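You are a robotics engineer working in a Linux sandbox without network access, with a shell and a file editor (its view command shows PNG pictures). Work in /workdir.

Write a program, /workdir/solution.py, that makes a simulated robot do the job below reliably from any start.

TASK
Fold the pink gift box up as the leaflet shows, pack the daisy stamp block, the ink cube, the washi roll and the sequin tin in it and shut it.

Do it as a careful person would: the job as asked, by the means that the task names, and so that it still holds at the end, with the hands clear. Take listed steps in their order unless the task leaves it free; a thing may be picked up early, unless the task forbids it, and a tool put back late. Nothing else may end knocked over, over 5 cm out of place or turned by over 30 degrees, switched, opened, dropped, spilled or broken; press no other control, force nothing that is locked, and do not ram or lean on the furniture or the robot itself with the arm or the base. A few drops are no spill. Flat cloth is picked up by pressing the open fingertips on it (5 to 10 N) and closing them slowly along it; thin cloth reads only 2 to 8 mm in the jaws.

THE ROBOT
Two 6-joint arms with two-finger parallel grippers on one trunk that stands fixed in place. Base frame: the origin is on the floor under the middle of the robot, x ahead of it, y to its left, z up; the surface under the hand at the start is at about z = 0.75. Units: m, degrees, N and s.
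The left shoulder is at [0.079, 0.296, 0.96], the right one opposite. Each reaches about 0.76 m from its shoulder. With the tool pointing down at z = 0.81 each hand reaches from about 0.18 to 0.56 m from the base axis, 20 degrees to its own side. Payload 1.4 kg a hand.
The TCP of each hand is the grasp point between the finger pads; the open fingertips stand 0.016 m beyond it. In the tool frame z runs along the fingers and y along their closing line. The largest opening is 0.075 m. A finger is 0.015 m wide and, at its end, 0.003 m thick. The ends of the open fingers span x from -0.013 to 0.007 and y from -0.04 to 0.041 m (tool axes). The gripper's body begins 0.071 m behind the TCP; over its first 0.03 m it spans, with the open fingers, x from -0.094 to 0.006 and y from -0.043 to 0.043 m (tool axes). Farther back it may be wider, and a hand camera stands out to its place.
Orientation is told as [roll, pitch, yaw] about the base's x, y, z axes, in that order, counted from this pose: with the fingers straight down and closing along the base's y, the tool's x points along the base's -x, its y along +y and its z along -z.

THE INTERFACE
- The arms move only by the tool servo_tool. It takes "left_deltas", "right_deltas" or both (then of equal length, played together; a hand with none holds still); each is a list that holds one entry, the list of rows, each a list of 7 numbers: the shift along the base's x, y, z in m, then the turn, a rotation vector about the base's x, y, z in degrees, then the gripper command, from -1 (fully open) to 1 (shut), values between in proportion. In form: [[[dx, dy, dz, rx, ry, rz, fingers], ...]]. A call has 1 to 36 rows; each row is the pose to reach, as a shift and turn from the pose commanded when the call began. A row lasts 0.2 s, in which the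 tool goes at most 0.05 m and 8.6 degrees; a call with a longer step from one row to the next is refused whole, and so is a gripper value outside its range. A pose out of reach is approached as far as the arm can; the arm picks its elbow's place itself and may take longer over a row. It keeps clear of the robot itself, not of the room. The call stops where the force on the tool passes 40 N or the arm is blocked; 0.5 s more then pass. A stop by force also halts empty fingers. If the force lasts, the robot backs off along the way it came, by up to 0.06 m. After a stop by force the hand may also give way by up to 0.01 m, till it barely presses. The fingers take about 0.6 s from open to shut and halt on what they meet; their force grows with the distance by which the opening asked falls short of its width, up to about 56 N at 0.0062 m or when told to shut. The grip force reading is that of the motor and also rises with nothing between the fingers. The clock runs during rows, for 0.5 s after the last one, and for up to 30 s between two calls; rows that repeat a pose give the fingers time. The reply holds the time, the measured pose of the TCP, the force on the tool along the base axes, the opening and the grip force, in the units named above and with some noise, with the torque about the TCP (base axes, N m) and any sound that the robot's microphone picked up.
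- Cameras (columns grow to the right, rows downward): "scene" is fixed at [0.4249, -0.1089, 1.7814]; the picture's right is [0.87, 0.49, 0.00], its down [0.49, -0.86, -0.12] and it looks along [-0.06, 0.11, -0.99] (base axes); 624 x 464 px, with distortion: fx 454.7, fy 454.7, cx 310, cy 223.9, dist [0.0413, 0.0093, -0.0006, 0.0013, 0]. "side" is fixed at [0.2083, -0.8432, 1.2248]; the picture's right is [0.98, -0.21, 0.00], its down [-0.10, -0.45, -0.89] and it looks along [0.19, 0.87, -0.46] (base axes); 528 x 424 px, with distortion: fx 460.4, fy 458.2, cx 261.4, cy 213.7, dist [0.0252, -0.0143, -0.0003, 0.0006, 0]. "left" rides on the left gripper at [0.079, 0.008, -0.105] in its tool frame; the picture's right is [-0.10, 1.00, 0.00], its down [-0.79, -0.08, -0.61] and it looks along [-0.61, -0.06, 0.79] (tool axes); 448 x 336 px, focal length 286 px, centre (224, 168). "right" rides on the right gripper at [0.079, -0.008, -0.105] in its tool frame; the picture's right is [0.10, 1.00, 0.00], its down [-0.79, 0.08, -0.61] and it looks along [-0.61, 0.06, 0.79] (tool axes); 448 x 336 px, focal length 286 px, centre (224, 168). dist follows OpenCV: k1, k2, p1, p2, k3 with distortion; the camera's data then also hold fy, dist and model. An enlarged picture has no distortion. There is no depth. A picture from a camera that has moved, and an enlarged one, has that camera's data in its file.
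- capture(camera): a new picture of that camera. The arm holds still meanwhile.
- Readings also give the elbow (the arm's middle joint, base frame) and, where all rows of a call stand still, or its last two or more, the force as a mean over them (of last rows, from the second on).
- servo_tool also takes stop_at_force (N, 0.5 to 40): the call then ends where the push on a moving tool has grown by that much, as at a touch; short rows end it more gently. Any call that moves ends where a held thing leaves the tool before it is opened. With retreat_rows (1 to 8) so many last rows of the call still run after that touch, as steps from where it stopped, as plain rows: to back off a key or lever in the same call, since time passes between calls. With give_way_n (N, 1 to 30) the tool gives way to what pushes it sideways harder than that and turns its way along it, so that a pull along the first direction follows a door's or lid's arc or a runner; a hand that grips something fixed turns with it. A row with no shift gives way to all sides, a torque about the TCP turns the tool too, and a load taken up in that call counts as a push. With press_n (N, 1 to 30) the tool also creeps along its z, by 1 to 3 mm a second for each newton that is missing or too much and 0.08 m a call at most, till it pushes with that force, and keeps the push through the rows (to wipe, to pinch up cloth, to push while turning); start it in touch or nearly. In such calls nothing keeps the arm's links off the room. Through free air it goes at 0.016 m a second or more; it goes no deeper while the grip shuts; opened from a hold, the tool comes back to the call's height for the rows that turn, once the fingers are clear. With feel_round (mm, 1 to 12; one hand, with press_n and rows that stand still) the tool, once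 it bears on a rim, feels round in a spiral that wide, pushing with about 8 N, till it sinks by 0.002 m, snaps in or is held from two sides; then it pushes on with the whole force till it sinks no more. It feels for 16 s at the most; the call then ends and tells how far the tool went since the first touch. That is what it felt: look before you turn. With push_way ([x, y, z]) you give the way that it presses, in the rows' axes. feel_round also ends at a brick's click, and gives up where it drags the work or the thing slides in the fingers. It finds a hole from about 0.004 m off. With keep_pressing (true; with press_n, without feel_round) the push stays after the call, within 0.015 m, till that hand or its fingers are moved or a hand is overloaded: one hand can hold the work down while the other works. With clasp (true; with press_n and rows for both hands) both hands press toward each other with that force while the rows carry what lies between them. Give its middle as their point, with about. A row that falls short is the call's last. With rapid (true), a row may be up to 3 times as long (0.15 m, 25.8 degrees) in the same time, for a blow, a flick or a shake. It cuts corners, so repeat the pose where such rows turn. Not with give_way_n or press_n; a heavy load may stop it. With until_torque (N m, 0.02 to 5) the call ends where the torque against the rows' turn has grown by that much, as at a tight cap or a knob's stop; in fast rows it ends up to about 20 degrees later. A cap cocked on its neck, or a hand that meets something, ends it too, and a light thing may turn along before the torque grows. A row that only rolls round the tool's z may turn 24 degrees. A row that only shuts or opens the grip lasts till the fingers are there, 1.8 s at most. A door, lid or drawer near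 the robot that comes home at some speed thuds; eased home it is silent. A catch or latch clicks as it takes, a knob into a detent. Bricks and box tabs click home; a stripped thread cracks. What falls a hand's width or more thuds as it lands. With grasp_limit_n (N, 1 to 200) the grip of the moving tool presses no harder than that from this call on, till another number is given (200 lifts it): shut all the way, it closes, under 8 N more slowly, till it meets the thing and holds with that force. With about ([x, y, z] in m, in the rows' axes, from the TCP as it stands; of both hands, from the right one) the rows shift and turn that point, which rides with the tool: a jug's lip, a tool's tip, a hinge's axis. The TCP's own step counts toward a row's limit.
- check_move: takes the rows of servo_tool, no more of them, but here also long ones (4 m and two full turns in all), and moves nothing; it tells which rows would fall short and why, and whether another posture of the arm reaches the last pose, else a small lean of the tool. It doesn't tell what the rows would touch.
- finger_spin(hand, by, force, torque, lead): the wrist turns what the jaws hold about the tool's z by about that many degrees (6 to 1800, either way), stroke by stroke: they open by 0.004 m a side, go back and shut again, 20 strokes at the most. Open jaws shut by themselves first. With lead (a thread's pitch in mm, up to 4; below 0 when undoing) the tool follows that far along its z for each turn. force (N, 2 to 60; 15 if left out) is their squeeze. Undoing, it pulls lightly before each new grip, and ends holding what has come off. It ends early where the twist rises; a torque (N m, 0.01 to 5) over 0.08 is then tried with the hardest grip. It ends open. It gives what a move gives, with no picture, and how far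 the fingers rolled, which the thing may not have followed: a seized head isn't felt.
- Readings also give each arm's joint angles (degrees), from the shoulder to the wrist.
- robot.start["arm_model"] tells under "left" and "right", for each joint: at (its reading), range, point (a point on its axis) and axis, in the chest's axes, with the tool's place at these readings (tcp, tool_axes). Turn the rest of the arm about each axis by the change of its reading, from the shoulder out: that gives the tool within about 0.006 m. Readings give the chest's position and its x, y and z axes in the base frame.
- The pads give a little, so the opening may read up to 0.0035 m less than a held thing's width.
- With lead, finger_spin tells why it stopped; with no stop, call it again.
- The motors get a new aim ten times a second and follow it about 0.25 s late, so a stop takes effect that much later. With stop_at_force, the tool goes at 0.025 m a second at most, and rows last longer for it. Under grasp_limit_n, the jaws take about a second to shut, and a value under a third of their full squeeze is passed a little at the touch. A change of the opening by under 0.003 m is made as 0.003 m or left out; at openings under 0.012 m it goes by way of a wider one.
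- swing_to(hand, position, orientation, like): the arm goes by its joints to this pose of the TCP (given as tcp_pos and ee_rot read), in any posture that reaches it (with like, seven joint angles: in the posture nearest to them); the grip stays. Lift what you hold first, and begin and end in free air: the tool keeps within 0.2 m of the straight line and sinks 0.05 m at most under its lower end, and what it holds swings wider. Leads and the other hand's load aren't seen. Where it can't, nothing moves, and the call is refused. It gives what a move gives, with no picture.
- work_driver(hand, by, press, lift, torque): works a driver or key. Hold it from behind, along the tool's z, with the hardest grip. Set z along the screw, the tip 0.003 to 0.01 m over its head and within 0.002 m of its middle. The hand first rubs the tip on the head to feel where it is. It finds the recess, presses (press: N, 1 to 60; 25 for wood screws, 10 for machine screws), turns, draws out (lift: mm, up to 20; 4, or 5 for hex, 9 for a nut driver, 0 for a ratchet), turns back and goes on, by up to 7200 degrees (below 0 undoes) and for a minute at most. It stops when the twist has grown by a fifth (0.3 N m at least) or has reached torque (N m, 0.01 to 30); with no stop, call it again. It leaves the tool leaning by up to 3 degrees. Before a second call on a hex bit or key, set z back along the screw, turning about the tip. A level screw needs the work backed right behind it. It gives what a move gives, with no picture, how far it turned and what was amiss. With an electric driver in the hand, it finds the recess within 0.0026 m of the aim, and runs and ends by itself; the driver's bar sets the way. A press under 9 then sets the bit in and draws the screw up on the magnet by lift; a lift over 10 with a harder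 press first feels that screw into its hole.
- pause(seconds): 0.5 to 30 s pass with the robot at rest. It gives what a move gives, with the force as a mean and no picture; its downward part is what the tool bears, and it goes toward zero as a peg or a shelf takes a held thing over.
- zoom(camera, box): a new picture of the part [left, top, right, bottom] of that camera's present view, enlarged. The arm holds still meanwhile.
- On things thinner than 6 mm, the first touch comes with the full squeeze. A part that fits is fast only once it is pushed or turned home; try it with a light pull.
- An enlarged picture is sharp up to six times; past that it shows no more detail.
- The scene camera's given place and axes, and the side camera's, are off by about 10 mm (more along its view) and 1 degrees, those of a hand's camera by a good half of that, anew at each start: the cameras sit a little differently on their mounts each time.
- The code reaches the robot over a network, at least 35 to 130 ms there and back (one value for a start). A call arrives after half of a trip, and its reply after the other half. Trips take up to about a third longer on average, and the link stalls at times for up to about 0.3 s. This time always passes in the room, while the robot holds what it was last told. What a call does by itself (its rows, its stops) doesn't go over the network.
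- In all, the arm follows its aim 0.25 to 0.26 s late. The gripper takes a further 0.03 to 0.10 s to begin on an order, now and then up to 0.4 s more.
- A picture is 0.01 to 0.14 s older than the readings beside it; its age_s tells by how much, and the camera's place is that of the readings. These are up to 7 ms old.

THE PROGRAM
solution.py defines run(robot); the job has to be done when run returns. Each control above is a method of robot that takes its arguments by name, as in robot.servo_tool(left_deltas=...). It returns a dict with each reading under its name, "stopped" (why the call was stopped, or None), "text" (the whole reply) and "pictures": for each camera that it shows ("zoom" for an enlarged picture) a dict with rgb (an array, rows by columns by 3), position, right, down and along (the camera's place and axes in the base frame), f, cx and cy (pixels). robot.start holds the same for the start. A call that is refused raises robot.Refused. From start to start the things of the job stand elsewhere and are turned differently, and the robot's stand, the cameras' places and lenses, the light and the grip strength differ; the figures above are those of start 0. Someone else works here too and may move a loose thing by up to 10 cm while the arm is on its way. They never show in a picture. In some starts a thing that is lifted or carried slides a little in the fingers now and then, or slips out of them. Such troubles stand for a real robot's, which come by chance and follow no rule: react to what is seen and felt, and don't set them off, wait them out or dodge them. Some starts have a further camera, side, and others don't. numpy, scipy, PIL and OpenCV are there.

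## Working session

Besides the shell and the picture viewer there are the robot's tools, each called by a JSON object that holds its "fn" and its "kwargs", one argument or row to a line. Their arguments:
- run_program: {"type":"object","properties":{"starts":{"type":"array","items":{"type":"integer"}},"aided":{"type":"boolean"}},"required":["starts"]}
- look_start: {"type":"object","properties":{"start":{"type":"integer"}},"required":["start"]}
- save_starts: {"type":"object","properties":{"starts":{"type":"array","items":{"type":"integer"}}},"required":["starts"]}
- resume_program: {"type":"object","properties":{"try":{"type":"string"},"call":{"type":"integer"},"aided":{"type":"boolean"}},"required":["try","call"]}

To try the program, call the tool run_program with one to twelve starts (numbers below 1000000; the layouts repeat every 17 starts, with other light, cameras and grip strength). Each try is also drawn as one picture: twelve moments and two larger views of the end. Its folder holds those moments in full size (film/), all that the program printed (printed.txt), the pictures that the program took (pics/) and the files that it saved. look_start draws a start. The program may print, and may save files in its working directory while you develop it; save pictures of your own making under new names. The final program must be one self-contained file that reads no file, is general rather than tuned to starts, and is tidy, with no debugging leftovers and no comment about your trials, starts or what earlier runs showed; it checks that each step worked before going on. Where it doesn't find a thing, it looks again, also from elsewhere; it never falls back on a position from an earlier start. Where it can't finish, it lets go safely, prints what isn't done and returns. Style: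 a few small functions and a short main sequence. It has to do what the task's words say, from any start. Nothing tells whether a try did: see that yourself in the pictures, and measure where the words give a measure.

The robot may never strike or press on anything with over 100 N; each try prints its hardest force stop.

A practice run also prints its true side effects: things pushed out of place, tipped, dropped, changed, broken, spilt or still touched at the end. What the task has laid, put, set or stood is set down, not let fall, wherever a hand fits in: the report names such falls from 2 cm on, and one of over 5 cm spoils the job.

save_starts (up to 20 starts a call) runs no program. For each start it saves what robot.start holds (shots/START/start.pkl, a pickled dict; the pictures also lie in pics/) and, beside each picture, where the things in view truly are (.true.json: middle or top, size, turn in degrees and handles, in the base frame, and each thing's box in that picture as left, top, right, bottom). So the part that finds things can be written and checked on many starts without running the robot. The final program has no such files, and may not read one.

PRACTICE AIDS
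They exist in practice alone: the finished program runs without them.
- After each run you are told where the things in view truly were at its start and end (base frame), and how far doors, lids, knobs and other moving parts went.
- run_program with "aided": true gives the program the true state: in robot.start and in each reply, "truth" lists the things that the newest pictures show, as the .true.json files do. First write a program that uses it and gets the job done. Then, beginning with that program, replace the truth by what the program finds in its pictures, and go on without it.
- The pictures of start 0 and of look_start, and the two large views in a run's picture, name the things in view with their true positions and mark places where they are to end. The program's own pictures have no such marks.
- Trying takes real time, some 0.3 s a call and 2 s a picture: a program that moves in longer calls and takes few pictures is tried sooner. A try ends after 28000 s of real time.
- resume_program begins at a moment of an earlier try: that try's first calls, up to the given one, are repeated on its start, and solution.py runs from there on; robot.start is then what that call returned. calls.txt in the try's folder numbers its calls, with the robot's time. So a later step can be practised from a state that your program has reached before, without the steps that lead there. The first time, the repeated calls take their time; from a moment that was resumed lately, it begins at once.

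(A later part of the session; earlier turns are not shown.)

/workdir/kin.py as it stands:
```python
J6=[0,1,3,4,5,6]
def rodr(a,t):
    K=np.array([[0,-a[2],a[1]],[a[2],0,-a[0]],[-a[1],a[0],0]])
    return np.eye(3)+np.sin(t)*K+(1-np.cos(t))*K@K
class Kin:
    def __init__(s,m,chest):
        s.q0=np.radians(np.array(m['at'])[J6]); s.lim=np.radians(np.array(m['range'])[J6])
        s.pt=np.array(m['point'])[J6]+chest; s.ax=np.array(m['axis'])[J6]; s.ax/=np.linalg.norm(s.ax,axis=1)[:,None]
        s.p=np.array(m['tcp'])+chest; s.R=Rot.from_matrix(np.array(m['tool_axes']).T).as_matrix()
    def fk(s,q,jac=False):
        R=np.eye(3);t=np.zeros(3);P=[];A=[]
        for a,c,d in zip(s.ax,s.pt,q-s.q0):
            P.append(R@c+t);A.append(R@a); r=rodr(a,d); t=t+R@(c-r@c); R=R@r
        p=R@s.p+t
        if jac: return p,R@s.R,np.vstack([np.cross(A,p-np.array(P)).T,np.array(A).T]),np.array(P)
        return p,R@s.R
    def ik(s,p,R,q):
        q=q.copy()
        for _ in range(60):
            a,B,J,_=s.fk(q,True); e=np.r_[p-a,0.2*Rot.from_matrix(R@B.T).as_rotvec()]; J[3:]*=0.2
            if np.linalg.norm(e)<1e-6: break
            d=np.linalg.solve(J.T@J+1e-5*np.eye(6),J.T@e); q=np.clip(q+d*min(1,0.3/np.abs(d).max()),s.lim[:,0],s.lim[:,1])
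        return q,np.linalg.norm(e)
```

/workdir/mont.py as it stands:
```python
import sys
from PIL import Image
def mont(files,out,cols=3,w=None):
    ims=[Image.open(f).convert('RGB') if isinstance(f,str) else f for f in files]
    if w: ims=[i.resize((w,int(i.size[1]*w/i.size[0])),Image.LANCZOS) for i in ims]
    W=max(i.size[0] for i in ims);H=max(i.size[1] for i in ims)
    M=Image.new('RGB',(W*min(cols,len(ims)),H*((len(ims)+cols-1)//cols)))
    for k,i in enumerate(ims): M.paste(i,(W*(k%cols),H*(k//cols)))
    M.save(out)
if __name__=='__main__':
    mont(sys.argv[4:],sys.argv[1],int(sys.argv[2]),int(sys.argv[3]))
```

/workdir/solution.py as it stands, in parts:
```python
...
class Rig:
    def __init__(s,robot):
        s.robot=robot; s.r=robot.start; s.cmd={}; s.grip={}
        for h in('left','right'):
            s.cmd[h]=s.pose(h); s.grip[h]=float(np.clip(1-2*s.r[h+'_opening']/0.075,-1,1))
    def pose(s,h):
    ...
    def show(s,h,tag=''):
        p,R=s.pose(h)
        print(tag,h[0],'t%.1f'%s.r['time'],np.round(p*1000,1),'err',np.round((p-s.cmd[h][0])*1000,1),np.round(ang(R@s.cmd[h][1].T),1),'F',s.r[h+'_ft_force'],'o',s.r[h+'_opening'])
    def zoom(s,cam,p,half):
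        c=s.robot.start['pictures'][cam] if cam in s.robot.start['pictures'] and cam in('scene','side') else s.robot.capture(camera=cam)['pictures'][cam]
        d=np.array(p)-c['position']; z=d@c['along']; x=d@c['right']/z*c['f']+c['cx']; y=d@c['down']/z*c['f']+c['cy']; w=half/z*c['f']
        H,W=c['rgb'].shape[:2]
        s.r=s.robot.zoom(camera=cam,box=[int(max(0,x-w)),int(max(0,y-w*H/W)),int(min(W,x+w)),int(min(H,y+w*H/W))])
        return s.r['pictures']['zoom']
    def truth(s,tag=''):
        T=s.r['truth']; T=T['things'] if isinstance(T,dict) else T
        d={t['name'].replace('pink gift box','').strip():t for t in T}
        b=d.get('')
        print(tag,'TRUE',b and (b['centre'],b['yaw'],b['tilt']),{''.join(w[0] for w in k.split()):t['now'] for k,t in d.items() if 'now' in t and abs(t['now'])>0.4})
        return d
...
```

```bash
cd /workdir; ls runs runs/*14; cat > /tmp/a.py <<'E'
exec(open('lib0.py').read()+open('kin.py').read())
import glob
np.set_printoptions(linewidth=200,suppress=True,formatter={'float':lambda x:'%5.2f'%x})
for f in sorted(glob.glob('runs/*/log.pkl'))[-2:]:
    log=pickle.load(open(f,'rb')); st=log[0][1]
    K={h:Kin(st['arm_model'][h],np.array(st['chest position'])) for h in('left','right')}
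    for i,(t,r,c) in enumerate(log):
        o=[]
        for h in K:
            q=np.radians(np.array(r[h+'_joint angles'])[J6]); qc,_=K[h].ik(*c[h],q)
            o+=[np.degrees(qc-q),'%.1f'%(np.linalg.norm(K[h].fk(q)[0]-r[h+'_tcp_pos'])*1000)]
        if ('10' in f[8:] and i<15) or i<2 or (t=='j0.01' and log[i-1][0]==t): print('%-7s'%t,*o)
E
python3 /tmp/a.py
```

```text
runs:
002_start10
003_start9
004_start10
004_start14

runs/004_start14:
calls.txt
film
film.png
log.pkl
pics
printed.txt
solution.py
start   [-0.09 -0.07  0.08 -0.06 -0.03  0.01] 0.4 [-0.06 -0.02 -0.01  0.01  0.04 -0.06] 0.5
still   [ 0.01 -0.07  0.08 -0.06 -0.03  0.01] 0.1 [-0.06 -0.02 -0.01  0.01  0.04 -0.06] 0.5
go      [-0.87 -0.92  0.55 -1.24 -0.60 -1.47] 0.4 [-0.75  0.29  0.75 -1.14 -0.80 -2.55] 0.6
j0.03   [-0.77  0.88  0.45  1.06 -1.10 -1.47] 0.4 [-0.45  0.29  0.95  0.66 -1.20 -1.45] 0.5
j0.03   [ 0.23 -1.12 -0.75 -1.44  1.50  0.93] 0.2 [ 0.45 -1.01 -0.55 -1.54  1.70  1.15] 0.4
j0.03   [-0.77  1.08  0.55  0.76 -1.00 -1.37] 0.1 [-0.15  0.69  0.75  0.46 -1.10 -1.35] 0.1
pause   [-0.57  1.08  0.45  0.56 -0.50 -0.67] 0.3 [-0.15  0.69  0.65  0.26 -0.60 -0.65] 0.4
j0.005  [ 0.13  0.78 -0.95 -0.94  0.70 -0.77] 0.4 [ 0.25  0.59 -1.15 -1.04  0.80  0.15] 0.5
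j0.005  [-0.77 -1.22  0.95  0.56 -1.00  0.63] 0.3 [-0.45 -0.91  0.85  0.56 -0.70  0.65] 0.6
j0.005  [ 0.43  0.98 -1.15 -0.64  1.00 -0.87] 0.4 [ 0.35  0.79 -0.85 -1.24  0.90 -0.85] 0.3
pause   [ 0.23  0.68 -0.95 -0.64  0.60 -0.87] 0.7 [ 0.35  0.69 -0.85 -1.14  0.80 -0.75] 0.4
j0.01   [-0.57  0.58 -0.85 -0.54  0.40  0.73] 0.8 [-0.25  0.79 -0.95 -0.84  0.60  0.95] 0.4
j0.01   [ 0.43 -0.72  0.65  0.66 -0.90 -0.97] 0.6 [ 0.45 -0.91  0.75  0.76 -1.00 -0.85] 0.2
j0.01   [-0.47  0.88 -1.35 -0.54  0.80  0.93] 0.4 [-0.45  0.99 -1.05 -1.24  0.90  0.75] 0.6
pause   [-0.47  0.88 -1.25 -0.44  0.60  0.73] 0.3 [-0.25  0.89 -0.95 -1.04  0.70  0.55] 0.5
j0.01   [ 0.39  1.29 -1.20  1.19  1.30  1.09] 0.2 [ 0.24  1.28 -1.07  0.98  1.30  1.14] 0.6
j0.01   [-0.61 -1.31  0.30 -0.71 -1.30 -1.11] 0.3 [-0.26 -1.42  0.73 -1.02 -1.30 -1.16] 0.5
j0.01   [-0.60 -0.93  0.68 -0.96  0.90 -1.00] 0.2 [-0.29 -0.69  0.85 -1.56  1.10 -0.99] 0.6
j0.01   [ 0.50  1.17 -1.42  1.24 -1.10  1.10] 0.3 [ 0.41  0.81 -1.05  0.94 -1.20  0.91] 0.6
j0.01   [ 0.33 -1.38  0.84 -1.28 -0.81 -0.94] 0.3 [ 0.48 -1.09  0.67 -1.19 -0.64 -0.79] 0.2
j0.01   [-0.47  1.32 -1.66  1.52  0.79  0.76] 0.6 [-0.22  1.51 -1.93  1.41  1.16  0.81] 0.3
start   [ 0.01  0.02  0.01 -0.02  0.01  0.01] 0.2 [ 0.06 -0.04  0.02 -0.01 -0.03  0.06] 0.5
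still   [ 0.01  0.02  0.01 -0.02  0.01  0.01] 0.2 [ 0.06 -0.04  0.02 -0.01  0.07  0.06] 0.3
j0.01   [ 0.47 -1.36  1.00  0.76 -0.90 -0.93] 0.2 [ 0.32 -0.96  0.69  0.87 -1.00 -0.98] 0.3
j0.01   [-0.43  1.14 -1.20 -0.74  1.00  0.87] 0.3 [-0.38  0.94 -1.01 -0.93  0.90  1.02] 0.5
j0.01   [ 0.26  1.83 -1.79  1.46  1.00  0.96] 0.3 [ 0.29  1.46 -1.34  0.98  1.00  1.09] 0.4
j0.01   [-0.24 -1.67  1.11 -1.24 -1.40 -1.04] 0.3 [-0.31 -1.44  0.46 -0.82 -1.40 -1.21] 0.5
j0.01   [-0.28 -1.24  0.80 -1.36  1.00 -0.98] 0.4 [-0.32 -1.27  0.92 -1.45  0.90 -1.03] 0.5
j0.01   [ 0.52  1.16 -1.10  1.14 -1.00  1.12] 0.2 [ 0.27  0.83 -0.88  0.85 -1.20  0.87] 0.2
j0.01   [ 0.20 -1.53  0.93 -1.40 -1.02 -0.97] 0.4 [ 0.34 -1.52  0.90 -1.39 -0.92 -0.94] 0.5
j0.01   [-0.30  1.47 -1.47  1.40  1.18  1.03] 0.4 [-0.16  1.28 -1.40  1.31  1.18  1.06] 0.2
```

```bash
cd /workdir; cat > /tmp/a.py <<'E'
exec(open('lib0.py').read()+open('kin.py').read())
import glob
np.set_printoptions(linewidth=200,suppress=True,precision=2)
D=[]
for f in sorted(glob.glob('runs/004*/log.pkl')):
    log=pickle.load(open(f,'rb')); st=log[0][1]
    K={h:Kin(st['arm_model'][h],np.array(st['chest position'])) for h in('left','right')}
    for i,(t,r,c) in enumerate(log):
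        if t not in('j0.01','j0.005'): continue
        for h in K:
            q=np.radians(np.array(r[h+'_joint angles'])[J6]); qc,_=K[h].ik(*c[h],q)
            p,R,J,P=K[h].fk(q,True); com=P[5]
            D.append(np.r_[np.degrees(qc-q),[abs(np.cross(J[3:,j],com-P[j])[2]) for j in range(6)]])
D=np.array(D)
for j in range(6):
    e=D[:,j];l=D[:,6+j];A=np.c_[np.sign(e),np.sign(e)*l,1+0*l,l]; c=np.linalg.lstsq(A,e,rcond=1e-3)[0]; print(j,c,np.std(e-A@c).round(2),l.min().round(2),l.max().round(2),np.abs(e).mean().round(2))
E
python3 /tmp/a.py
```

```text
0 [ 0.37  0.   -0.    0.  ] 0.12 0.0 0.0 0.37
1 [ 0.31  2.33 -0.08  0.13] 0.26 0.21 0.43 1.08
2 [ 0.33  2.3  -0.04 -0.44] 0.24 0.18 0.31 0.94
3 [ 0.8   5.36 -0.1   4.24] 0.29 0.0 0.07 0.92
4 [ 0.76 30.25 -0.03 30.25] 0.25 0.0 0.01 0.85
5 [ 0.79  0.   -0.04  0.  ] 0.23 0.0 0.0 0.78
```

```bash
cd /workdir
cat > lib1.py <<'E'
import numpy as np, pickle, json, cv2, time
from scipy.spatial.transform import Rotation as Rot
R0=np.diag([-1.,1,-1]); TIP=np.array([-0.003,0,0.017])
_log=open('log.txt','w')
def log(*a): print(*a,file=_log,flush=True)
np.set_printoptions(linewidth=200,suppress=True,precision=2)
def rot(axis,deg):
    a=np.array({'x':[1,0,0],'y':[0,1,0],'z':[0,0,1]}[axis] if isinstance(axis,str) else axis,float)
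    return Rot.from_rotvec(a/np.linalg.norm(a)*np.radians(deg)).as_matrix()
def ang(R): return np.degrees(Rot.from_matrix(R).as_rotvec())
E
cat kin.py >> lib1.py; cat >> lib1.py <<'E'
class Arm(Kin):
    def __init__(s,name,st):
        Kin.__init__(s,st['arm_model'][name],np.array(st['chest position'])); s.name=name
        s.q=s.q0.copy(); s.way=np.zeros(6); s.bias=np.zeros(6); s.cmd=s.fk(s.q); s.open=st[name+'_opening']*1000
    def tip(s,q):
        p,R=s.fk(q); return p+R@TIP,R
    def fric(s,q):
        p,R,J,P=s.fk(q,True); l=np.abs(np.cross(J[3:].T,P[5]-P)[:,2])
        return np.radians(np.array([.37,.31,.33,.8,.85,.8])+np.array([0,2.33,2.3,5,5,0])*l)
    def row(s,q,o):
        f=s.fric(q); s.way=np.clip(s.way+(q-s.q)*np.degrees(1)*12,-1,1); s.bias*=np.exp(-np.abs(q-s.q)/np.radians(6)); s.q=q; s.open=o
        return (*s.fk(np.clip(q+f*s.way+s.bias,*s.lim.T)),float(np.clip(1-o/37.5,-1,1)))
    def meas(s,r):
        R=Rot.from_euler('xyz',r[s.name+'_ee_rot'],degrees=True).as_matrix()@R0
        return s.ik(np.array(r[s.name+'_tcp_pos']),R,np.radians(np.array(r[s.name+'_joint angles'])[J6]))[0]
class Rig:
    def __init__(s,robot):
        s.robot=robot; s.r=robot.start; s.arm={h[0].upper():Arm(h,s.r) for h in('left','right')}; s.O=np.array([0,0,0.75]); s.B=np.eye(3)
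    def W(s,p): return s.O+s.B@np.array(p,float)/1000
    def local(s,p,R): return s.B.T@(p-s.O)*1000,s.B.T@R
    def aim(s,h): return s.local(*s.arm[h].tip(s.arm[h].q))
    def at(s,h): return s.local(*s.arm[h].tip(s.arm[h].meas(s.r)))
    def send(s,rows):
        N=len(next(iter(rows.values())))
        for a in range(0,N,36):
            args={s.arm[h].name+'_deltas':[[[*map(float,p-s.arm[h].cmd[0]),*map(float,ang(R@s.arm[h].cmd[1].T)),g] for p,R,g in r[a:a+36]]] for h,r in rows.items()}
            s.r=s.robot.servo_tool(**args)
            for h,r in rows.items(): s.arm[h].cmd=r[a:a+36][-1][:2]
            if s.r['stopped']:
                log('STOP',s.r['stopped'])
                for h in rows:
                    A=s.arm[h]; A.q=A.meas(s.r); A.cmd=A.fk(A.q)
                return False
        return True
    def move(s,step=20,turn=4,**paths):
        m=max(len(p) for p in paths.values()); rows={h:[] for h in paths}; worst=0
        cur={h:(*s.aim(h),s.arm[h].open) for h in paths}
        for i in range(m):
            nx={}
            for h,p in paths.items():
                w=p[min(i,len(p)-1)]; nx[h]=tuple(cur[h][k] if (k>=len(w) or w[k] is None) else np.array(w[k],float) for k in range(3))
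            n=max(1,*[int(np.ceil(max(np.linalg.norm(nx[h][0]-cur[h][0])/step,np.linalg.norm(ang(nx[h][1]@cur[h][1].T))/turn))) for h in paths])
            for h in paths:
                rv=Rot.from_matrix(nx[h][1]@cur[h][1].T).as_rotvec(); A=s.arm[h]
                for k in range(1,n+1):
                    t=k/n; R=s.B@Rot.from_rotvec(rv*t).as_matrix()@cur[h][1]
                    q,e=A.ik(s.W(cur[h][0]*(1-t)+nx[h][0]*t)-R@TIP,R,A.q); worst=max(worst,e)
                    rows[h].append(A.row(q,cur[h][2]*(1-t)+nx[h][2]*t))
            cur=nx
        if worst>0.002: log('IK short',list(paths),round(worst*1000),[np.degrees(s.arm[h].q) for h in paths])
        out={h:[] for h in rows}; last={h:(*s.arm[h].cmd,rows[h][0][2]) for h in rows}
        for i in range(len(rows[h])):
            n=max(1,*[int(np.ceil(max(np.linalg.norm(rows[h][i][0]-last[h][0])/0.048,np.linalg.norm(ang(rows[h][i][1]@last[h][1].T))/8.2))) for h in rows])
            for h in rows:
                a,b=last[h],rows[h][i]; rv=Rot.from_matrix(b[1]@a[1].T).as_rotvec()
                out[h]+=[(a[0]+(b[0]-a[0])*k/n,Rot.from_rotvec(rv*k/n).as_matrix()@a[1],b[2]) for k in range(1,n+1)]; last[h]=b
        return s.send(out)
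    def settle(s,h,n=3,tol=0.8):
        A=s.arm[h]
        for _ in range(n):
            if np.linalg.norm(s.at(h)[0]-s.aim(h)[0])<tol: break
            e=A.q-A.meas(s.r); f=A.fric(A.q); held=f*A.way+A.bias+e; go=np.abs(e)>np.radians([.05,.05,.07,.12,.15,.3])
            same=held*np.sign(e)>0.6*f
            A.way=np.where(go,np.sign(e),A.way); A.bias=np.where(go,np.where(same,held-f*A.way,-0.15*f*A.way),A.bias)
            s.send({h:[A.row(A.q,A.open)]})
    def show(s,h,tag=''):
        p,R=s.at(h); a,B=s.aim(h)
        log(tag,h,'t%.0f'%s.r['time'],np.round(p,1),'err',np.round(p-a,1),np.round(ang(R@B.T),1),'F',np.round(s.B.T@s.r[s.arm[h].name+'_ft_force']),'o%.1f'%(s.r[s.arm[h].name+'_opening']*1000))
    def zoom(s,cam,p,half):
        c=s.robot.start['pictures'][cam]
        d=s.W(p)-c['position']; z=d@c['along']; x=d@c['right']/z*c['f']+c['cx']; y=d@c['down']/z*c['f']+c['cy']; w=half/1000/z*c['f']
        H,W=c['rgb'].shape[:2]
        s.pic=s.robot.zoom(camera=cam,box=[int(max(0,x-w)),int(max(0,y-w*H/W)),int(min(W,x+w)),int(min(H,y+w*H/W))])
        return s.pic['pictures']['zoom']
    def truth(s,tag='',r=None,frame=False):
        d={t['name'].replace('pink gift box','').strip():t for t in (r or s.r)['truth']}
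        b=d.get('')
        if frame: s.O=np.array(b['centre'][:2]+[0.75]); s.B=rot('z',b['yaw']-180)
        log(tag,'TRUE',b and (b['centre'],b['yaw'],b['tilt']),' '.join(''.join(w[0] for w in k.split())+':%g'%t['now'] for k,t in sorted(d.items()) if 'now' in t and abs(t['now'])>0.4))
        return d
def tool(az,tilt,spin=0):
    "fingers lean towards azimuth az by tilt; spin 0: camera side trails (under the tool)"
    return rot('z',az)@rot('y',-tilt)@rot('z',spin)@R0
E
cat lib1.py > solution.py; cat >> solution.py <<'E'
def run(robot):
    g=Rig(robot); g.truth(frame=True)
    def look(tag,p=(-130,0,10),half=70):
        g.show('R',tag); g.zoom('side',p,half); g.truth(r=g.pic)
    RR=tool(0,25,0)
    g.move(R=[([-160,-30,150],RR,0),([-160,-30,20],)])
    g.move(L=[([0,100,170],tool(-70,35,0),0),([0,50,20],)]); g.show('L'); g.settle('L'); g.show('L')
    g.move(L=[([0,50,-20],)],step=8); g.show('L')
    g.show('R'); g.settle('R'); g.show('R')
    g.move(R=[([-165,-30,-3],)],step=5); look('down')
    g.move(R=[([-150,-30,-3],)],step=3); look('in')
    g.move(R=[([-140,-30,-3],)],step=3); look('in')
    g.move(R=[([-130,-30,-3],)],step=3); look('in')
    g.move(R=[([-130,-30,10],)],step=3); look('up')
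    g.move(R=[([-125,-30,25],)],step=3); look('up')
    g.move(R=[([-160,-30,20],)],step=5); look('out')
    g.move(R=[([-160,-30,5],),([-130,-30,5],),([-100,-30,25],)],step=5); look('in')
    g.move(R=[([-150,-30,15],)],step=5); look('out')
    g.move(R=[([-110,-30,20],),([-80,-30,25],)],step=5); look('in')
    g.move(R=[([-150,-30,25],)],step=5); look('out')
    robot.pause(seconds=20); look('wait'); g.show('L')
E
cat > v.sh <<'E'
#!/bin/bash
# v.sh cols width [glob]
d=$(ls -d /workdir/runs/*|tail -1); cat $d/log.txt; python3 /workdir/mont.py /tmp/m0.png ${1:-4} ${2:-0} $(ls $d/pics/*${3}.png | grep -v /000_)
E
chmod +x v.sh
```

```text
(no output)
```

{"fn": "run_program", "kwargs": {
  "starts": [9],
  "aided": true
}}

```text
start 9: the program ran to its end; ended at 63 s after 33 calls; force stops 0; side effects: kit box is still touched; picture: runs/005_start9/film.png
truly, at the start (base frame, m): pink gift box middle [0.398, -0.153, 0.751], turned -177.0 degrees; daisy stamp block middle [0.499, 0.195, 0.768], turned -88.0 degrees; pink gift box inside top [0.398, -0.155, 0.753], turned -177.0 degrees; ink cube middle [0.497, 0.115, 0.768], turned -98.0 degrees; washi roll middle [0.409, 0.198, 0.768], turned 88.0 degrees; sequin tin middle [0.407, 0.118, 0.767], turned -82.0 degrees; order board middle [0.453, 0.156, 0.754], turned -92.0 degrees; pink gift box right front ear middle [0.272, -0.047, 0.751], turned to -0.0 degrees (shut 90.0, open 0.0); pink gift box right side middle [0.278, -0.16, 0.751], turned to 0.0 degrees (shut 90.0, open 0.0); pink gift box front wall middle [0.392, -0.043, 0.751], turned to -0.0 degrees (shut 90.0, open 0.0); pink gift box wall top middle [0.391, -0.015, 0.751], turned to -0.0 degrees (shut 90.0, open 0.0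); pink gift box inner wall middle [0.389, 0.012, 0.751], turned to 0.0 degrees (shut 90.0, open 0.0); pink gift box right back ear middle [0.284, -0.27, 0.751], turned to 0.0 degrees (shut 90.0, open 0.0); pink gift box back wall middle [0.404, -0.264, 0.751], turned to -0.0 degrees (shut 90.0, open 0.0); pink gift box left front ear middle [0.513, -0.035, 0.751], turned to -0.0 degrees (shut 90.0, open 0.0); pink gift box left side middle [0.519, -0.147, 0.751], turned to 0.0 degrees (shut 90.0, open 0.0)
truly, at the end (base frame, m): pink gift box middle [0.407, -0.167, 0.751], turned -178.0 degrees; daisy stamp block middle [0.499, 0.195, 0.768], turned -88.0 degrees; pink gift box inside top [0.407, -0.169, 0.753], turned -178.0 degrees; ink cube middle [0.497, 0.115, 0.768], turned -98.0 degrees; washi roll middle [0.409, 0.198, 0.768], turned 88.0 degrees; sequin tin middle [0.407, 0.118, 0.767], turned -82.0 degrees; pink gift box front wall middle [0.403, -0.056, 0.752], turned to 0.0 degrees (shut 90.0, open 0.0); pink gift box wall top middle [0.402, -0.029, 0.752], turned to -0.0 degrees (shut 90.0, open 0.0); pink gift box inner wall middle [0.401, -0.002, 0.752], turned to -0.0 degrees (shut 90.0, open 0.0); pink gift box left front ear middle [0.524, -0.051, 0.752], turned to 0.0 degrees (shut 90.0, open 0.0); pink gift box right front ear middle [0.283, -0.059, 0.752], turned to 0.0 degrees (shut 90.0, open 0.0); pink gift box left side middle [0.528, -0.163, 0.752], turned to 0.0 degrees (shut 90.0, open 0.0); pink gift box right side middle [0.286, -0.171, 0.752], turned to 0.0 degrees (shut 90.0, open 0.0); pink gift box right back ear middle [0.29, -0.281, 0.752], turned to 0.0 degrees (shut 90.0, open 0.0); pink gift box back wall middle [0.411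, -0.278, 0.751], turned to -0.0 degrees (shut 90.0, open 0.0); pink gift box left back ear middle [0.531, -0.273, 0.752], turned to 0.0 degrees (shut 90.0, open 0.0)
truly, parts that move: pink gift box right front ear turns from 90 (shut) to 0 (open) degrees: -0 at the start, -0 to -0 on the way, 0 at the end; pink gift box right side turns from 90 (shut) to 0 (open) degrees: 0 at the start, 0 to 0 on the way, 0 at the end; pink gift box front wall turns from 90 (shut) to 0 (open) degrees: -0 at the start, -0 to -0 on the way, 0 at the end; pink gift box wall top turns from 90 (shut) to 0 (open) degrees: -0 at the start, -0 to -0 on the way, -0 at the end; pink gift box inner wall turns from 90 (shut) to 0 (open) degrees: 0 at the start, 0 to 0 on the way, -0 at the end; pink gift box right back ear turns from 90 (shut) to 0 (open) degrees: 0 at the start, 0 to 0 on the way, 0 at the end; pink gift box back wall turns from 90 (shut) to 0 (open) degrees: -0 at the start, -0 to -0 on the way, -0 at the end; pink gift box left front ear turns from 90 (shut) to 0 (open) degrees: -0 at the start, -0 to -0 on the way, 0 at the end
```

```bash
cd /workdir; ./v.sh 4 400
```

```text
 TRUE ([0.398, -0.153, 0.751], -177.0, 0) 
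 L t9 [-0.6 53.6 19.4] err [-0.6  3.6 -0.6] [0.6 0.5 0.2] F [-1.  2.  1.] o0.0
 L t12 [ 2.4 49.6 21.7] err [ 2.4 -0.4  1.7] [-0.4 -0.3  0. ] F [ 3. -2.  1.] o0.0
 L t13 [ 7.7 39.6 17.7] err [  7.7 -10.4  37.7] [-3.1 -1.5 -0.6] F [-3.  6. 20.] o0.0
 R t13 [-161.6  -33.4   58.4] err [-1.6 -3.4 38.4] [-0.7  0.2 -0. ] F [ 0. -0.  1.] o0.0
 R t16 [-161.8  -33.5   58.3] err [-1.8 -3.5 38.3] [-0.7  0.2  0.1] F [1. 1. 1.] o0.0
down R t17 [-202.2  -68.8   62.6] err [-37.2 -38.8  65.6] [-9.7  9.4 -0.2] F [ 1. -1. -1.] o0.0
 TRUE ([0.406, -0.166, 0.751], -178.0, 0) 
in R t19 [-152.3  -40.8   76.2] err [ -2.3 -10.8  79.2] [-6.   5.   0.5] F [-1. -1.  1.] o0.0
 TRUE ([0.406, -0.166, 0.751], -178.0, 0) 
in R t20 [-128.2  -30.5   83.9] err [11.8 -0.5 86.9] [-4.4  2.7  0.3] F [-2. -0. -1.] o0.0
 TRUE ([0.406, -0.166, 0.751], -178.0, 0) 
in R t22 [-107.8  -24.7   89.2] err [22.2  5.3 92.2] [-3.4  1.1  0.5] F [-1.  0. -0.] o0.0
 TRUE ([0.406, -0.166, 0.751], -178.0, 0) 
up R t24 [-110.9  -26.6  103.1] err [19.1  3.4 93.1] [-4.3  2.6  0.6] F [-1. -1. -2.] o0.0
 TRUE ([0.406, -0.166, 0.751], -178.0, 0) 
up R t25 [-104.1  -25.6  121. ] err [20.9  4.4 96. ] [-4.6  2.9  0.2] F [ 0.  0. -1.] o0.0
 TRUE ([0.406, -0.166, 0.751], -178.0, 0) 
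out R t28 [-126.4  -24.6  126.8] err [ 33.6   5.4 106.8] [-3.8  0.8 -0.2] F [ 2. -0. -0.] o0.0
 TRUE ([0.406, -0.166, 0.751], -178.0, 0) 
in R t32 [-67.9 -20.4 135.4] err [ 32.1   9.6 110.4] [-3.6  0.5  0.2] F [-1. -1. -1.] o0.0
 TRUE ([0.407, -0.167, 0.751], -178.0, 0) 
out R t35 [-115.   -21.1  126.2] err [ 35.    8.9 111.2] [-3.8  0.1 -0.2] F [2. 0. 1.] o0.0
 TRUE ([0.407, -0.167, 0.751], -178.0, 0) 
in R t38 [-53.4 -22.3 130.9] err [ 26.6   7.7 105.9] [-4.2  1.8  0.2] F [-2. -1. -1.] o0.0
 TRUE ([0.407, -0.167, 0.751], -178.0, 0) 
out R t42 [-117.8  -24.7  134.3] err [ 32.2   5.3 109.3] [-4.2  1.  -0.3] F [1. 1. 0.] o0.0
 TRUE ([0.407, -0.167, 0.751], -178.0, 0) 
wait R t42 [-117.8  -24.7  134.3] err [ 32.2   5.3 109.3] [-4.2  1.  -0.3] F [1. 1. 0.] o0.0
 TRUE ([0.407, -0.167, 0.751], -178.0, 0) 
 L t42 [ 8.4 36.3 18.2] err [  8.4 -13.7  38.2] [-4.4 -1.5 -1. ] F [-4.  6. 17.] o0.0
```

View /tmp/m0.png

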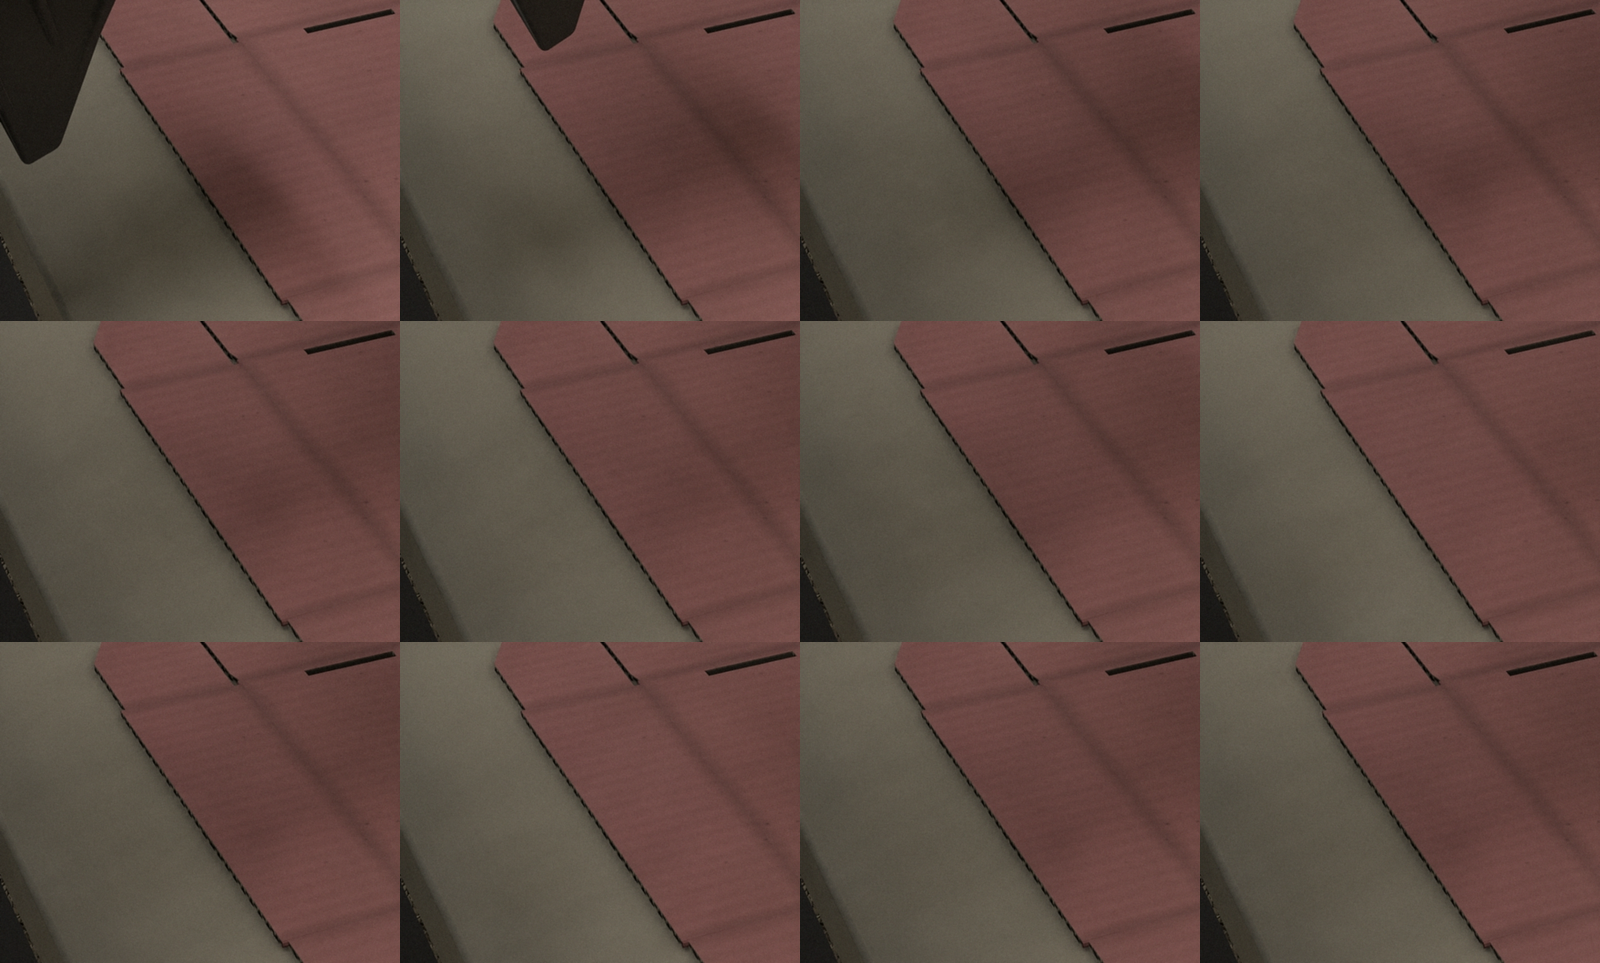

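View /workdir/runs/005_start9/film.png

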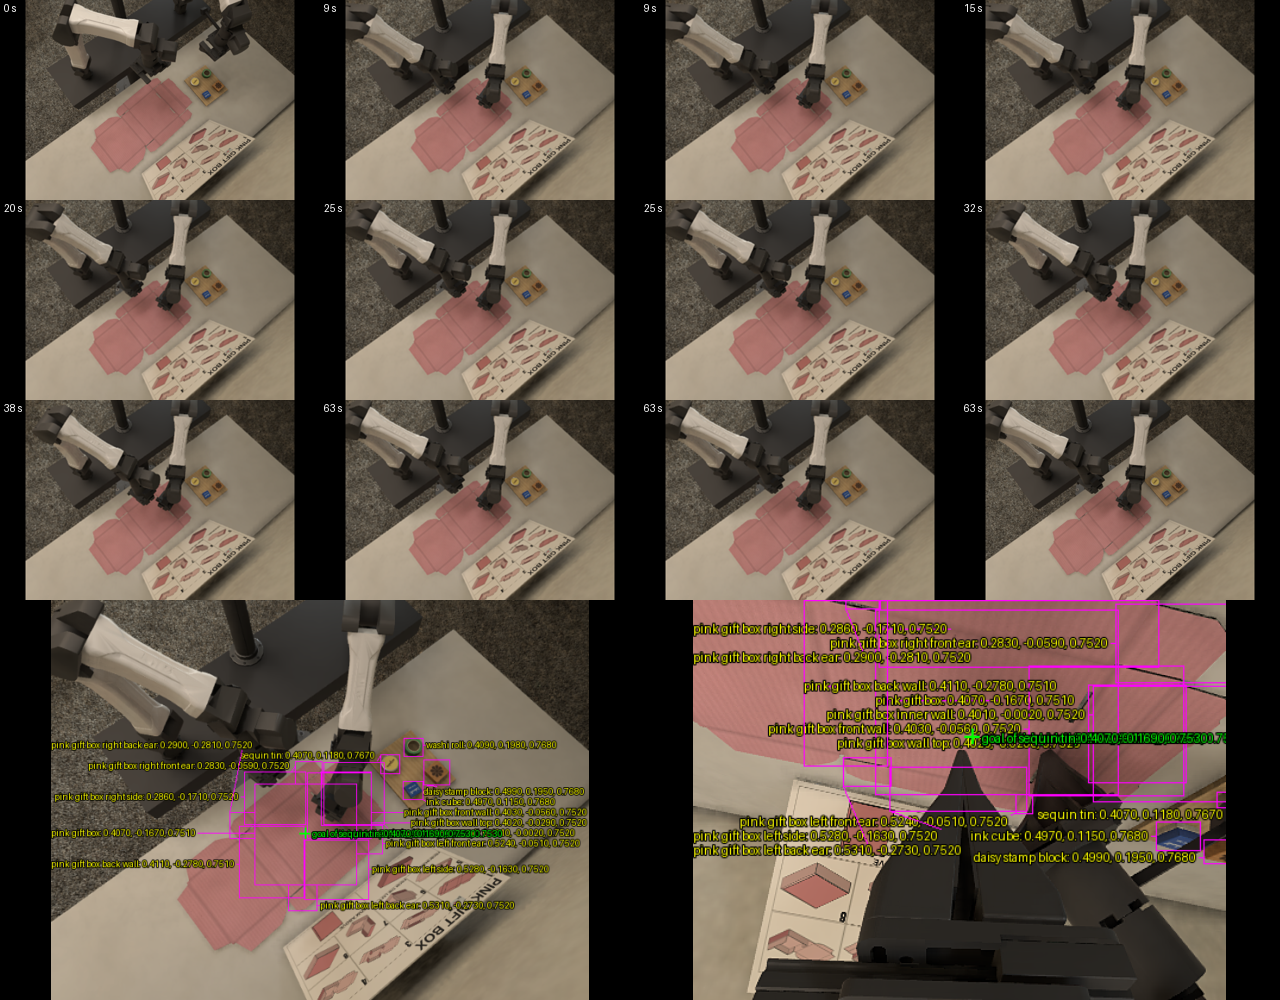

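```bash
cd /workdir; python3 - <<'E'
s=open('lib1.py').read()
s=s.replace("s.bias=np.zeros(6); s.cmd","s.bias=np.zeros(6); s.push=np.zeros(3); s.cmd")
s=s.replace("""        return (*s.fk(np.clip(q+f*s.way+s.bias,""","""        p,R,J,_=s.fk(q,True); d=J.T@np.r_[s.push,np.cross(R@TIP,s.push)]/KP
        return (*s.fk(np.clip(q+f*s.way+s.bias+d,""")
s=s.replace("_log=open","KP=np.array([80,80,80,10,10,10.])\n_log=open")
s=s.replace("""            if s.r['stopped']:
""","""            extra=[l for l in s.r['text'].split('\\n') if not l.startswith(('time','left_','right_','chest','left joints','right joints'))]
            if extra: log('TEXT',extra)
            if s.r['stopped']:
""")
s=s.replace("    def show(s","""    def force(s,h): return s.B.T@s.r[s.arm[h].name+'_ft_force']
    def touch(s,h,f=3.0):
        for _ in range(25):
            s.move(**{h:[(s.aim(h)[0]-[0,0,3],)]})
            if s.force(h)[2]>f and s.at(h)[0][2]-s.aim(h)[0][2]>4: break
        A=s.arm[h]; A.q=A.meas(s.r); return s.at(h)[0]
    def press(s,h,F):
        s.arm[h].push=s.B@np.array(F,float); s.move(**{h:[(),()]})
    def show(s""")
open('lib1.py','w').write(s)
E
cat lib1.py > solution.py; cat >> solution.py <<'E'
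def run(robot):
    g=Rig(robot); g.truth(frame=True)
    def look(tag,p=(-130,-30,10),half=60):
        g.show('R',tag); g.zoom('side',p,half); g.truth(r=g.pic)
    RR=tool(0,25,0)
    g.move(R=[([-165,-30,150],RR,0),([-165,-30,25],)])
    g.move(L=[([0,100,170],tool(-50,35,0),0),([0,50,30],)]); g.show('L')
    g.touch('L'); g.show('L')
    for f in(5,10,15): g.press('L',[0,0,-f]); g.show('L',f); log(g.r['left_torque'])
    z=g.touch('R')[2]; g.press('R',[0,0,-1]); look('down')
    for u in(-150,-140,-130): g.move(R=[([u,-30,z],)],step=3); look('in')
    g.move(R=[([-130,-30,z+10],)],step=3); look('up')
    g.move(R=[([-125,-30,z+25],)],step=3); look('up')
    g.move(R=[([-160,-30,z+20],)],step=5); look('out')
    g.move(R=[([-160,-30,z+3],),([-130,-30,z+3],),([-100,-30,z+25],)],step=5); look('in')
    g.move(R=[([-150,-30,z+15],)],step=5); look('out')
    g.move(R=[([-110,-30,z+20],),([-80,-30,z+25],)],step=5); look('in')
    g.move(R=[([-150,-30,z+25],)],step=5); look('out')
    robot.pause(seconds=20); look('wait'); g.show('L')
E
```

```text
(no output)
```

{"fn": "run_program", "kwargs": {
  "starts": [10],
  "aided": true
}}

```text
start 10: the program ran to its end; ended at 87 s after 61 calls; force stops 0; side effects: kit box is still touched; picture: runs/006_start10/film.png
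truly, at the start (base frame, m): pink gift box middle [0.477, -0.131, 0.751], turned 176.0 degrees; daisy stamp block middle [0.346, 0.181, 0.768], turned 109.0 degrees; pink gift box inside top [0.477, -0.133, 0.753], turned 176.0 degrees; ink cube middle [0.326, 0.258, 0.768], turned 99.0 degrees; washi roll middle [0.433, 0.203, 0.768], turned -75.0 degrees; sequin tin middle [0.413, 0.281, 0.767], turned 115.0 degrees; order board middle [0.38, 0.231, 0.754], turned 105.0 degrees; pink gift box right front ear middle [0.365, -0.011, 0.751], turned to -0.0 degrees (shut 90.0, open 0.0); pink gift box right side middle [0.357, -0.123, 0.751], turned to 0.0 degrees (shut 90.0, open 0.0); pink gift box inner wall middle [0.489, 0.034, 0.751], turned to 0.0 degrees (shut 90.0, open 0.0); pink gift box right back ear middle [0.349, -0.233, 0.751], turned to 0.0 degrees (shut 90.0, open 0.0); pink gift box front wall middle [0.485, -0.021, 0.751], turned to -0.0 degrees (shut 90.0, open 0.0); pink gift box wall top middle [0.487, 0.007, 0.751], turned to -0.0 degrees (shut 90.0, open 0.0); pink gift box back wall middle [0.469, -0.242, 0.751], turned to -0.0 degrees (shut 90.0, open 0.0); pink gift box right lid wing middle [0.351, -0.342, 0.751], turned to 0.0 degrees (shut 90.0, open 0.0); pink gift box left front ear middle [0.605, -0.027, 0.751], turned to -0.0 degrees (shut 90.0, open 0.0)
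truly, at the end (base frame, m): pink gift box middle [0.478, -0.132, 0.751], turned 176.0 degrees; daisy stamp block middle [0.346, 0.181, 0.768], turned 109.0 degrees; pink gift box inside top [0.478, -0.134, 0.753], turned 176.0 degrees; ink cube middle [0.326, 0.258, 0.768], turned 99.0 degrees; washi roll middle [0.433, 0.203, 0.768], turned -75.0 degrees; sequin tin middle [0.413, 0.281, 0.767], turned 115.0 degrees; pink gift box front wall middle [0.486, -0.022, 0.751], turned to 0.0 degrees (shut 90.0, open 0.0); pink gift box wall top middle [0.488, 0.006, 0.751], turned to -0.0 degrees (shut 90.0, open 0.0); pink gift box inner wall middle [0.49, 0.033, 0.751], turned to -0.0 degrees (shut 90.0, open 0.0); pink gift box right front ear middle [0.366, -0.011, 0.751], turned to 0.0 degrees (shut 90.0, open 0.0); pink gift box left front ear middle [0.606, -0.029, 0.751], turned to 0.0 degrees (shut 90.0, open 0.0); pink gift box right side middle [0.358, -0.123, 0.751], turned to 0.0 degrees (shut 90.0, open 0.0); pink gift box left side middle [0.598, -0.141, 0.751], turned to 0.0 degrees (shut 90.0, open 0.0); pink gift box back wall middle [0.47, -0.243, 0.751], turned to -0.0 degrees (shut 90.0, open 0.0); pink gift box right back ear middle [0.35, -0.233, 0.751], turned to 0.0 degrees (shut 90.0, open 0.0); pink gift box left back ear middle [0.59, -0.251, 0.751], turned to 0.0 degrees (shut 90.0, open 0.0)
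truly, parts that move: pink gift box right front ear turns from 90 (shut) to 0 (open) degrees: -0 at the start, -0 to -0 on the way, 0 at the end; pink gift box right side turns from 90 (shut) to 0 (open) degrees: 0 at the start, 0 to 0 on the way, 0 at the end; pink gift box inner wall turns from 90 (shut) to 0 (open) degrees: 0 at the start, 0 to 0 on the way, -0 at the end; pink gift box right back ear turns from 90 (shut) to 0 (open) degrees: 0 at the start, 0 to 0 on the way, 0 at the end; pink gift box front wall turns from 90 (shut) to 0 (open) degrees: -0 at the start, -0 to -0 on the way, 0 at the end; pink gift box wall top turns from 90 (shut) to 0 (open) degrees: -0 at the start, -0 to -0 on the way, -0 at the end; pink gift box back wall turns from 90 (shut) to 0 (open) degrees: -0 at the start, -0 to -0 on the way, -0 at the end; pink gift box right lid wing turns from 90 (shut) to 0 (open) degrees: 0 at the start, 0 to 0 on the way, 0 at the end
```

```bash
cd /workdir; ./v.sh 4 400
```

```text
 TRUE ([0.477, -0.131, 0.751], 176.0, 0) 
TEXT ["right hand out of reach, approached as far as the arm can: row 14 (row 14: the arm would meet the robot's body; short by 0.013 m and 0.0 degrees)"]
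 L t9 [-4.5 54.3 23.8] err [-4.5  4.3 -6.2] [ 1.   1.1 -0. ] F [-3.  2. -1.] o0.0
 L t15 [ 0.7 49.2 14.3] err [0. 0. 0.] [0. 0. 0.] F [-1.  2.  7.] o0.0
5 L t16 [ 0.1 49.4 12.8] err [-0.6  0.2 -1.5] [-0.   0.   0.2] F [-0.  1. 11.] o0.0
[0.04, 0.07, -0.06]
10 L t17 [-0.9 49.9 10.7] err [-1.6  0.7 -3.6] [-0.   0.   0.2] F [-1.  0. 16.] o0.0
[0.04, 0.04, -0.03]
15 L t18 [-3.  51.1  8.5] err [-3.7  1.9 -5.8] [0.3 0.4 0.1] F [-1.  1. 19.] o0.0
[-0.02, 0.0, -0.05]
TEXT ["right hand out of reach, approached as far as the arm can: row 1 (row 1: the arm would meet the robot's body; short by 0.003 m and 0.0 degrees)"]
TEXT ["right hand out of reach, approached as far as the arm can: row 1 (row 1: the arm would meet the robot's body; short by 0.003 m and 0.0 degrees)"]
TEXT ["right hand out of reach, approached as far as the arm can: row 1 (row 1: the arm would meet the robot's body; short by 0.003 m and 0.0 degrees)"]
TEXT ["right hand out of reach, approached as far as the arm can: row 1 (row 1: the arm would meet the robot's body; short by 0.003 m and 0.0 degrees)"]
TEXT ["right hand out of reach, approached as far as the arm can: row 1 (row 1: the arm would meet the robot's body; short by 0.003 m and 0.0 degrees)"]
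TEXT ["right hand out of reach, approached as far as the arm can: row 1 (row 1: the arm would meet the robot's body; short by 0.003 m and 0.0 degrees)"]
TEXT ["right hand out of reach, approached as far as the arm can: row 1 (row 1: the arm would meet the robot's body; short by 0.003 m and 0.0 degrees)"]
TEXT ["right hand out of reach, approached as far as the arm can: row 1 (row 1: the arm would meet the robot's body; short by 0.003 m and 0.0 degrees)"]
TEXT ["right hand out of reach, approached as far as the arm can: row 1 (row 1: the arm would meet the robot's body; short by 0.003 m and 0.0 degrees)"]
down R t40 [-168.4  -39.3  107.4] err [-1.8 -4.2 74. ] [-0.5  0.6 -0. ] F [-0. -0. -2.] o0.0
 TRUE ([0.478, -0.132, 0.751], 176.0, 0) 
in R t42 [-158.   -35.5  112.1] err [-8.  -5.5 78.7] [-1.1  1.6  0.1] F [-2. -2. -0.] o0.0
 TRUE ([0.478, -0.132, 0.751], 176.0, 0) 
in R t43 [-149.2  -36.5  110.5] err [-9.2 -6.5 77.1] [-1.5  2.3  0.1] F [-1. -1. -0.] o0.0
 TRUE ([0.478, -0.132, 0.751], 176.0, 0) 
in R t45 [-141.9  -38.7  109.9] err [-11.9  -8.7  76.5] [-1.9  2.8  0. ] F [-2. -1.  0.] o0.0
 TRUE ([0.478, -0.132, 0.751], 176.0, 0) 
up R t46 [-132.5  -32.   122.1] err [-2.5 -2.  78.7] [-0.6  1.2  0.2] F [-1. -1. -1.] o0.0
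 TRUE ([0.478, -0.132, 0.751], 176.0, 0) 
up R t48 [-127.9  -32.   138.2] err [-2.9 -2.  79.8] [-0.7  1.3  0.2] F [-1.  1. -2.] o0.0
 TRUE ([0.478, -0.132, 0.751], 176.0, 0) 
out R t51 [-159.1  -28.8  136.8] err [ 0.9  1.2 83.4] [0.3 0.  0. ] F [ 0.  1. -1.] o0.0
 TRUE ([0.478, -0.132, 0.751], 176.0, 0) 
in R t55 [-105.2  -32.   135.8] err [-5.2 -2.  77.4] [-0.6  1.4 -0.1] F [-1. -1. -1.] o0.0
 TRUE ([0.478, -0.132, 0.751], 176.0, 0) 
out R t58 [-152.3  -31.8  130.8] err [-2.3 -1.8 82.4] [-0.2  0.8  0.2] F [1. 0. 0.] o0.0
 TRUE ([0.478, -0.132, 0.751], 176.0, 0) 
in R t62 [-87.  -34.  136.6] err [-7.  -4.  78.2] [-0.7  1.7 -0. ] F [-1. -1.  1.] o0.0
 TRUE ([0.478, -0.132, 0.751], 176.0, 0) 
out R t66 [-149.5  -29.1  140.8] err [ 0.5  0.9 82.3] [-0.   0.3  0.2] F [1. 1. 0.] o0.0
 TRUE ([0.478, -0.132, 0.751], 176.0, 0) 
wait R t66 [-149.5  -29.1  140.8] err [ 0.5  0.9 82.3] [-0.   0.3  0.2] F [1. 1. 0.] o0.0
 TRUE ([0.478, -0.132, 0.751], 176.0, 0) 
 L t66 [-2.  52.2  8.3] err [-2.7  3.  -5.9] [ 0.8 -0.1  0.5] F [-1.  0. 18.] o0.0
```

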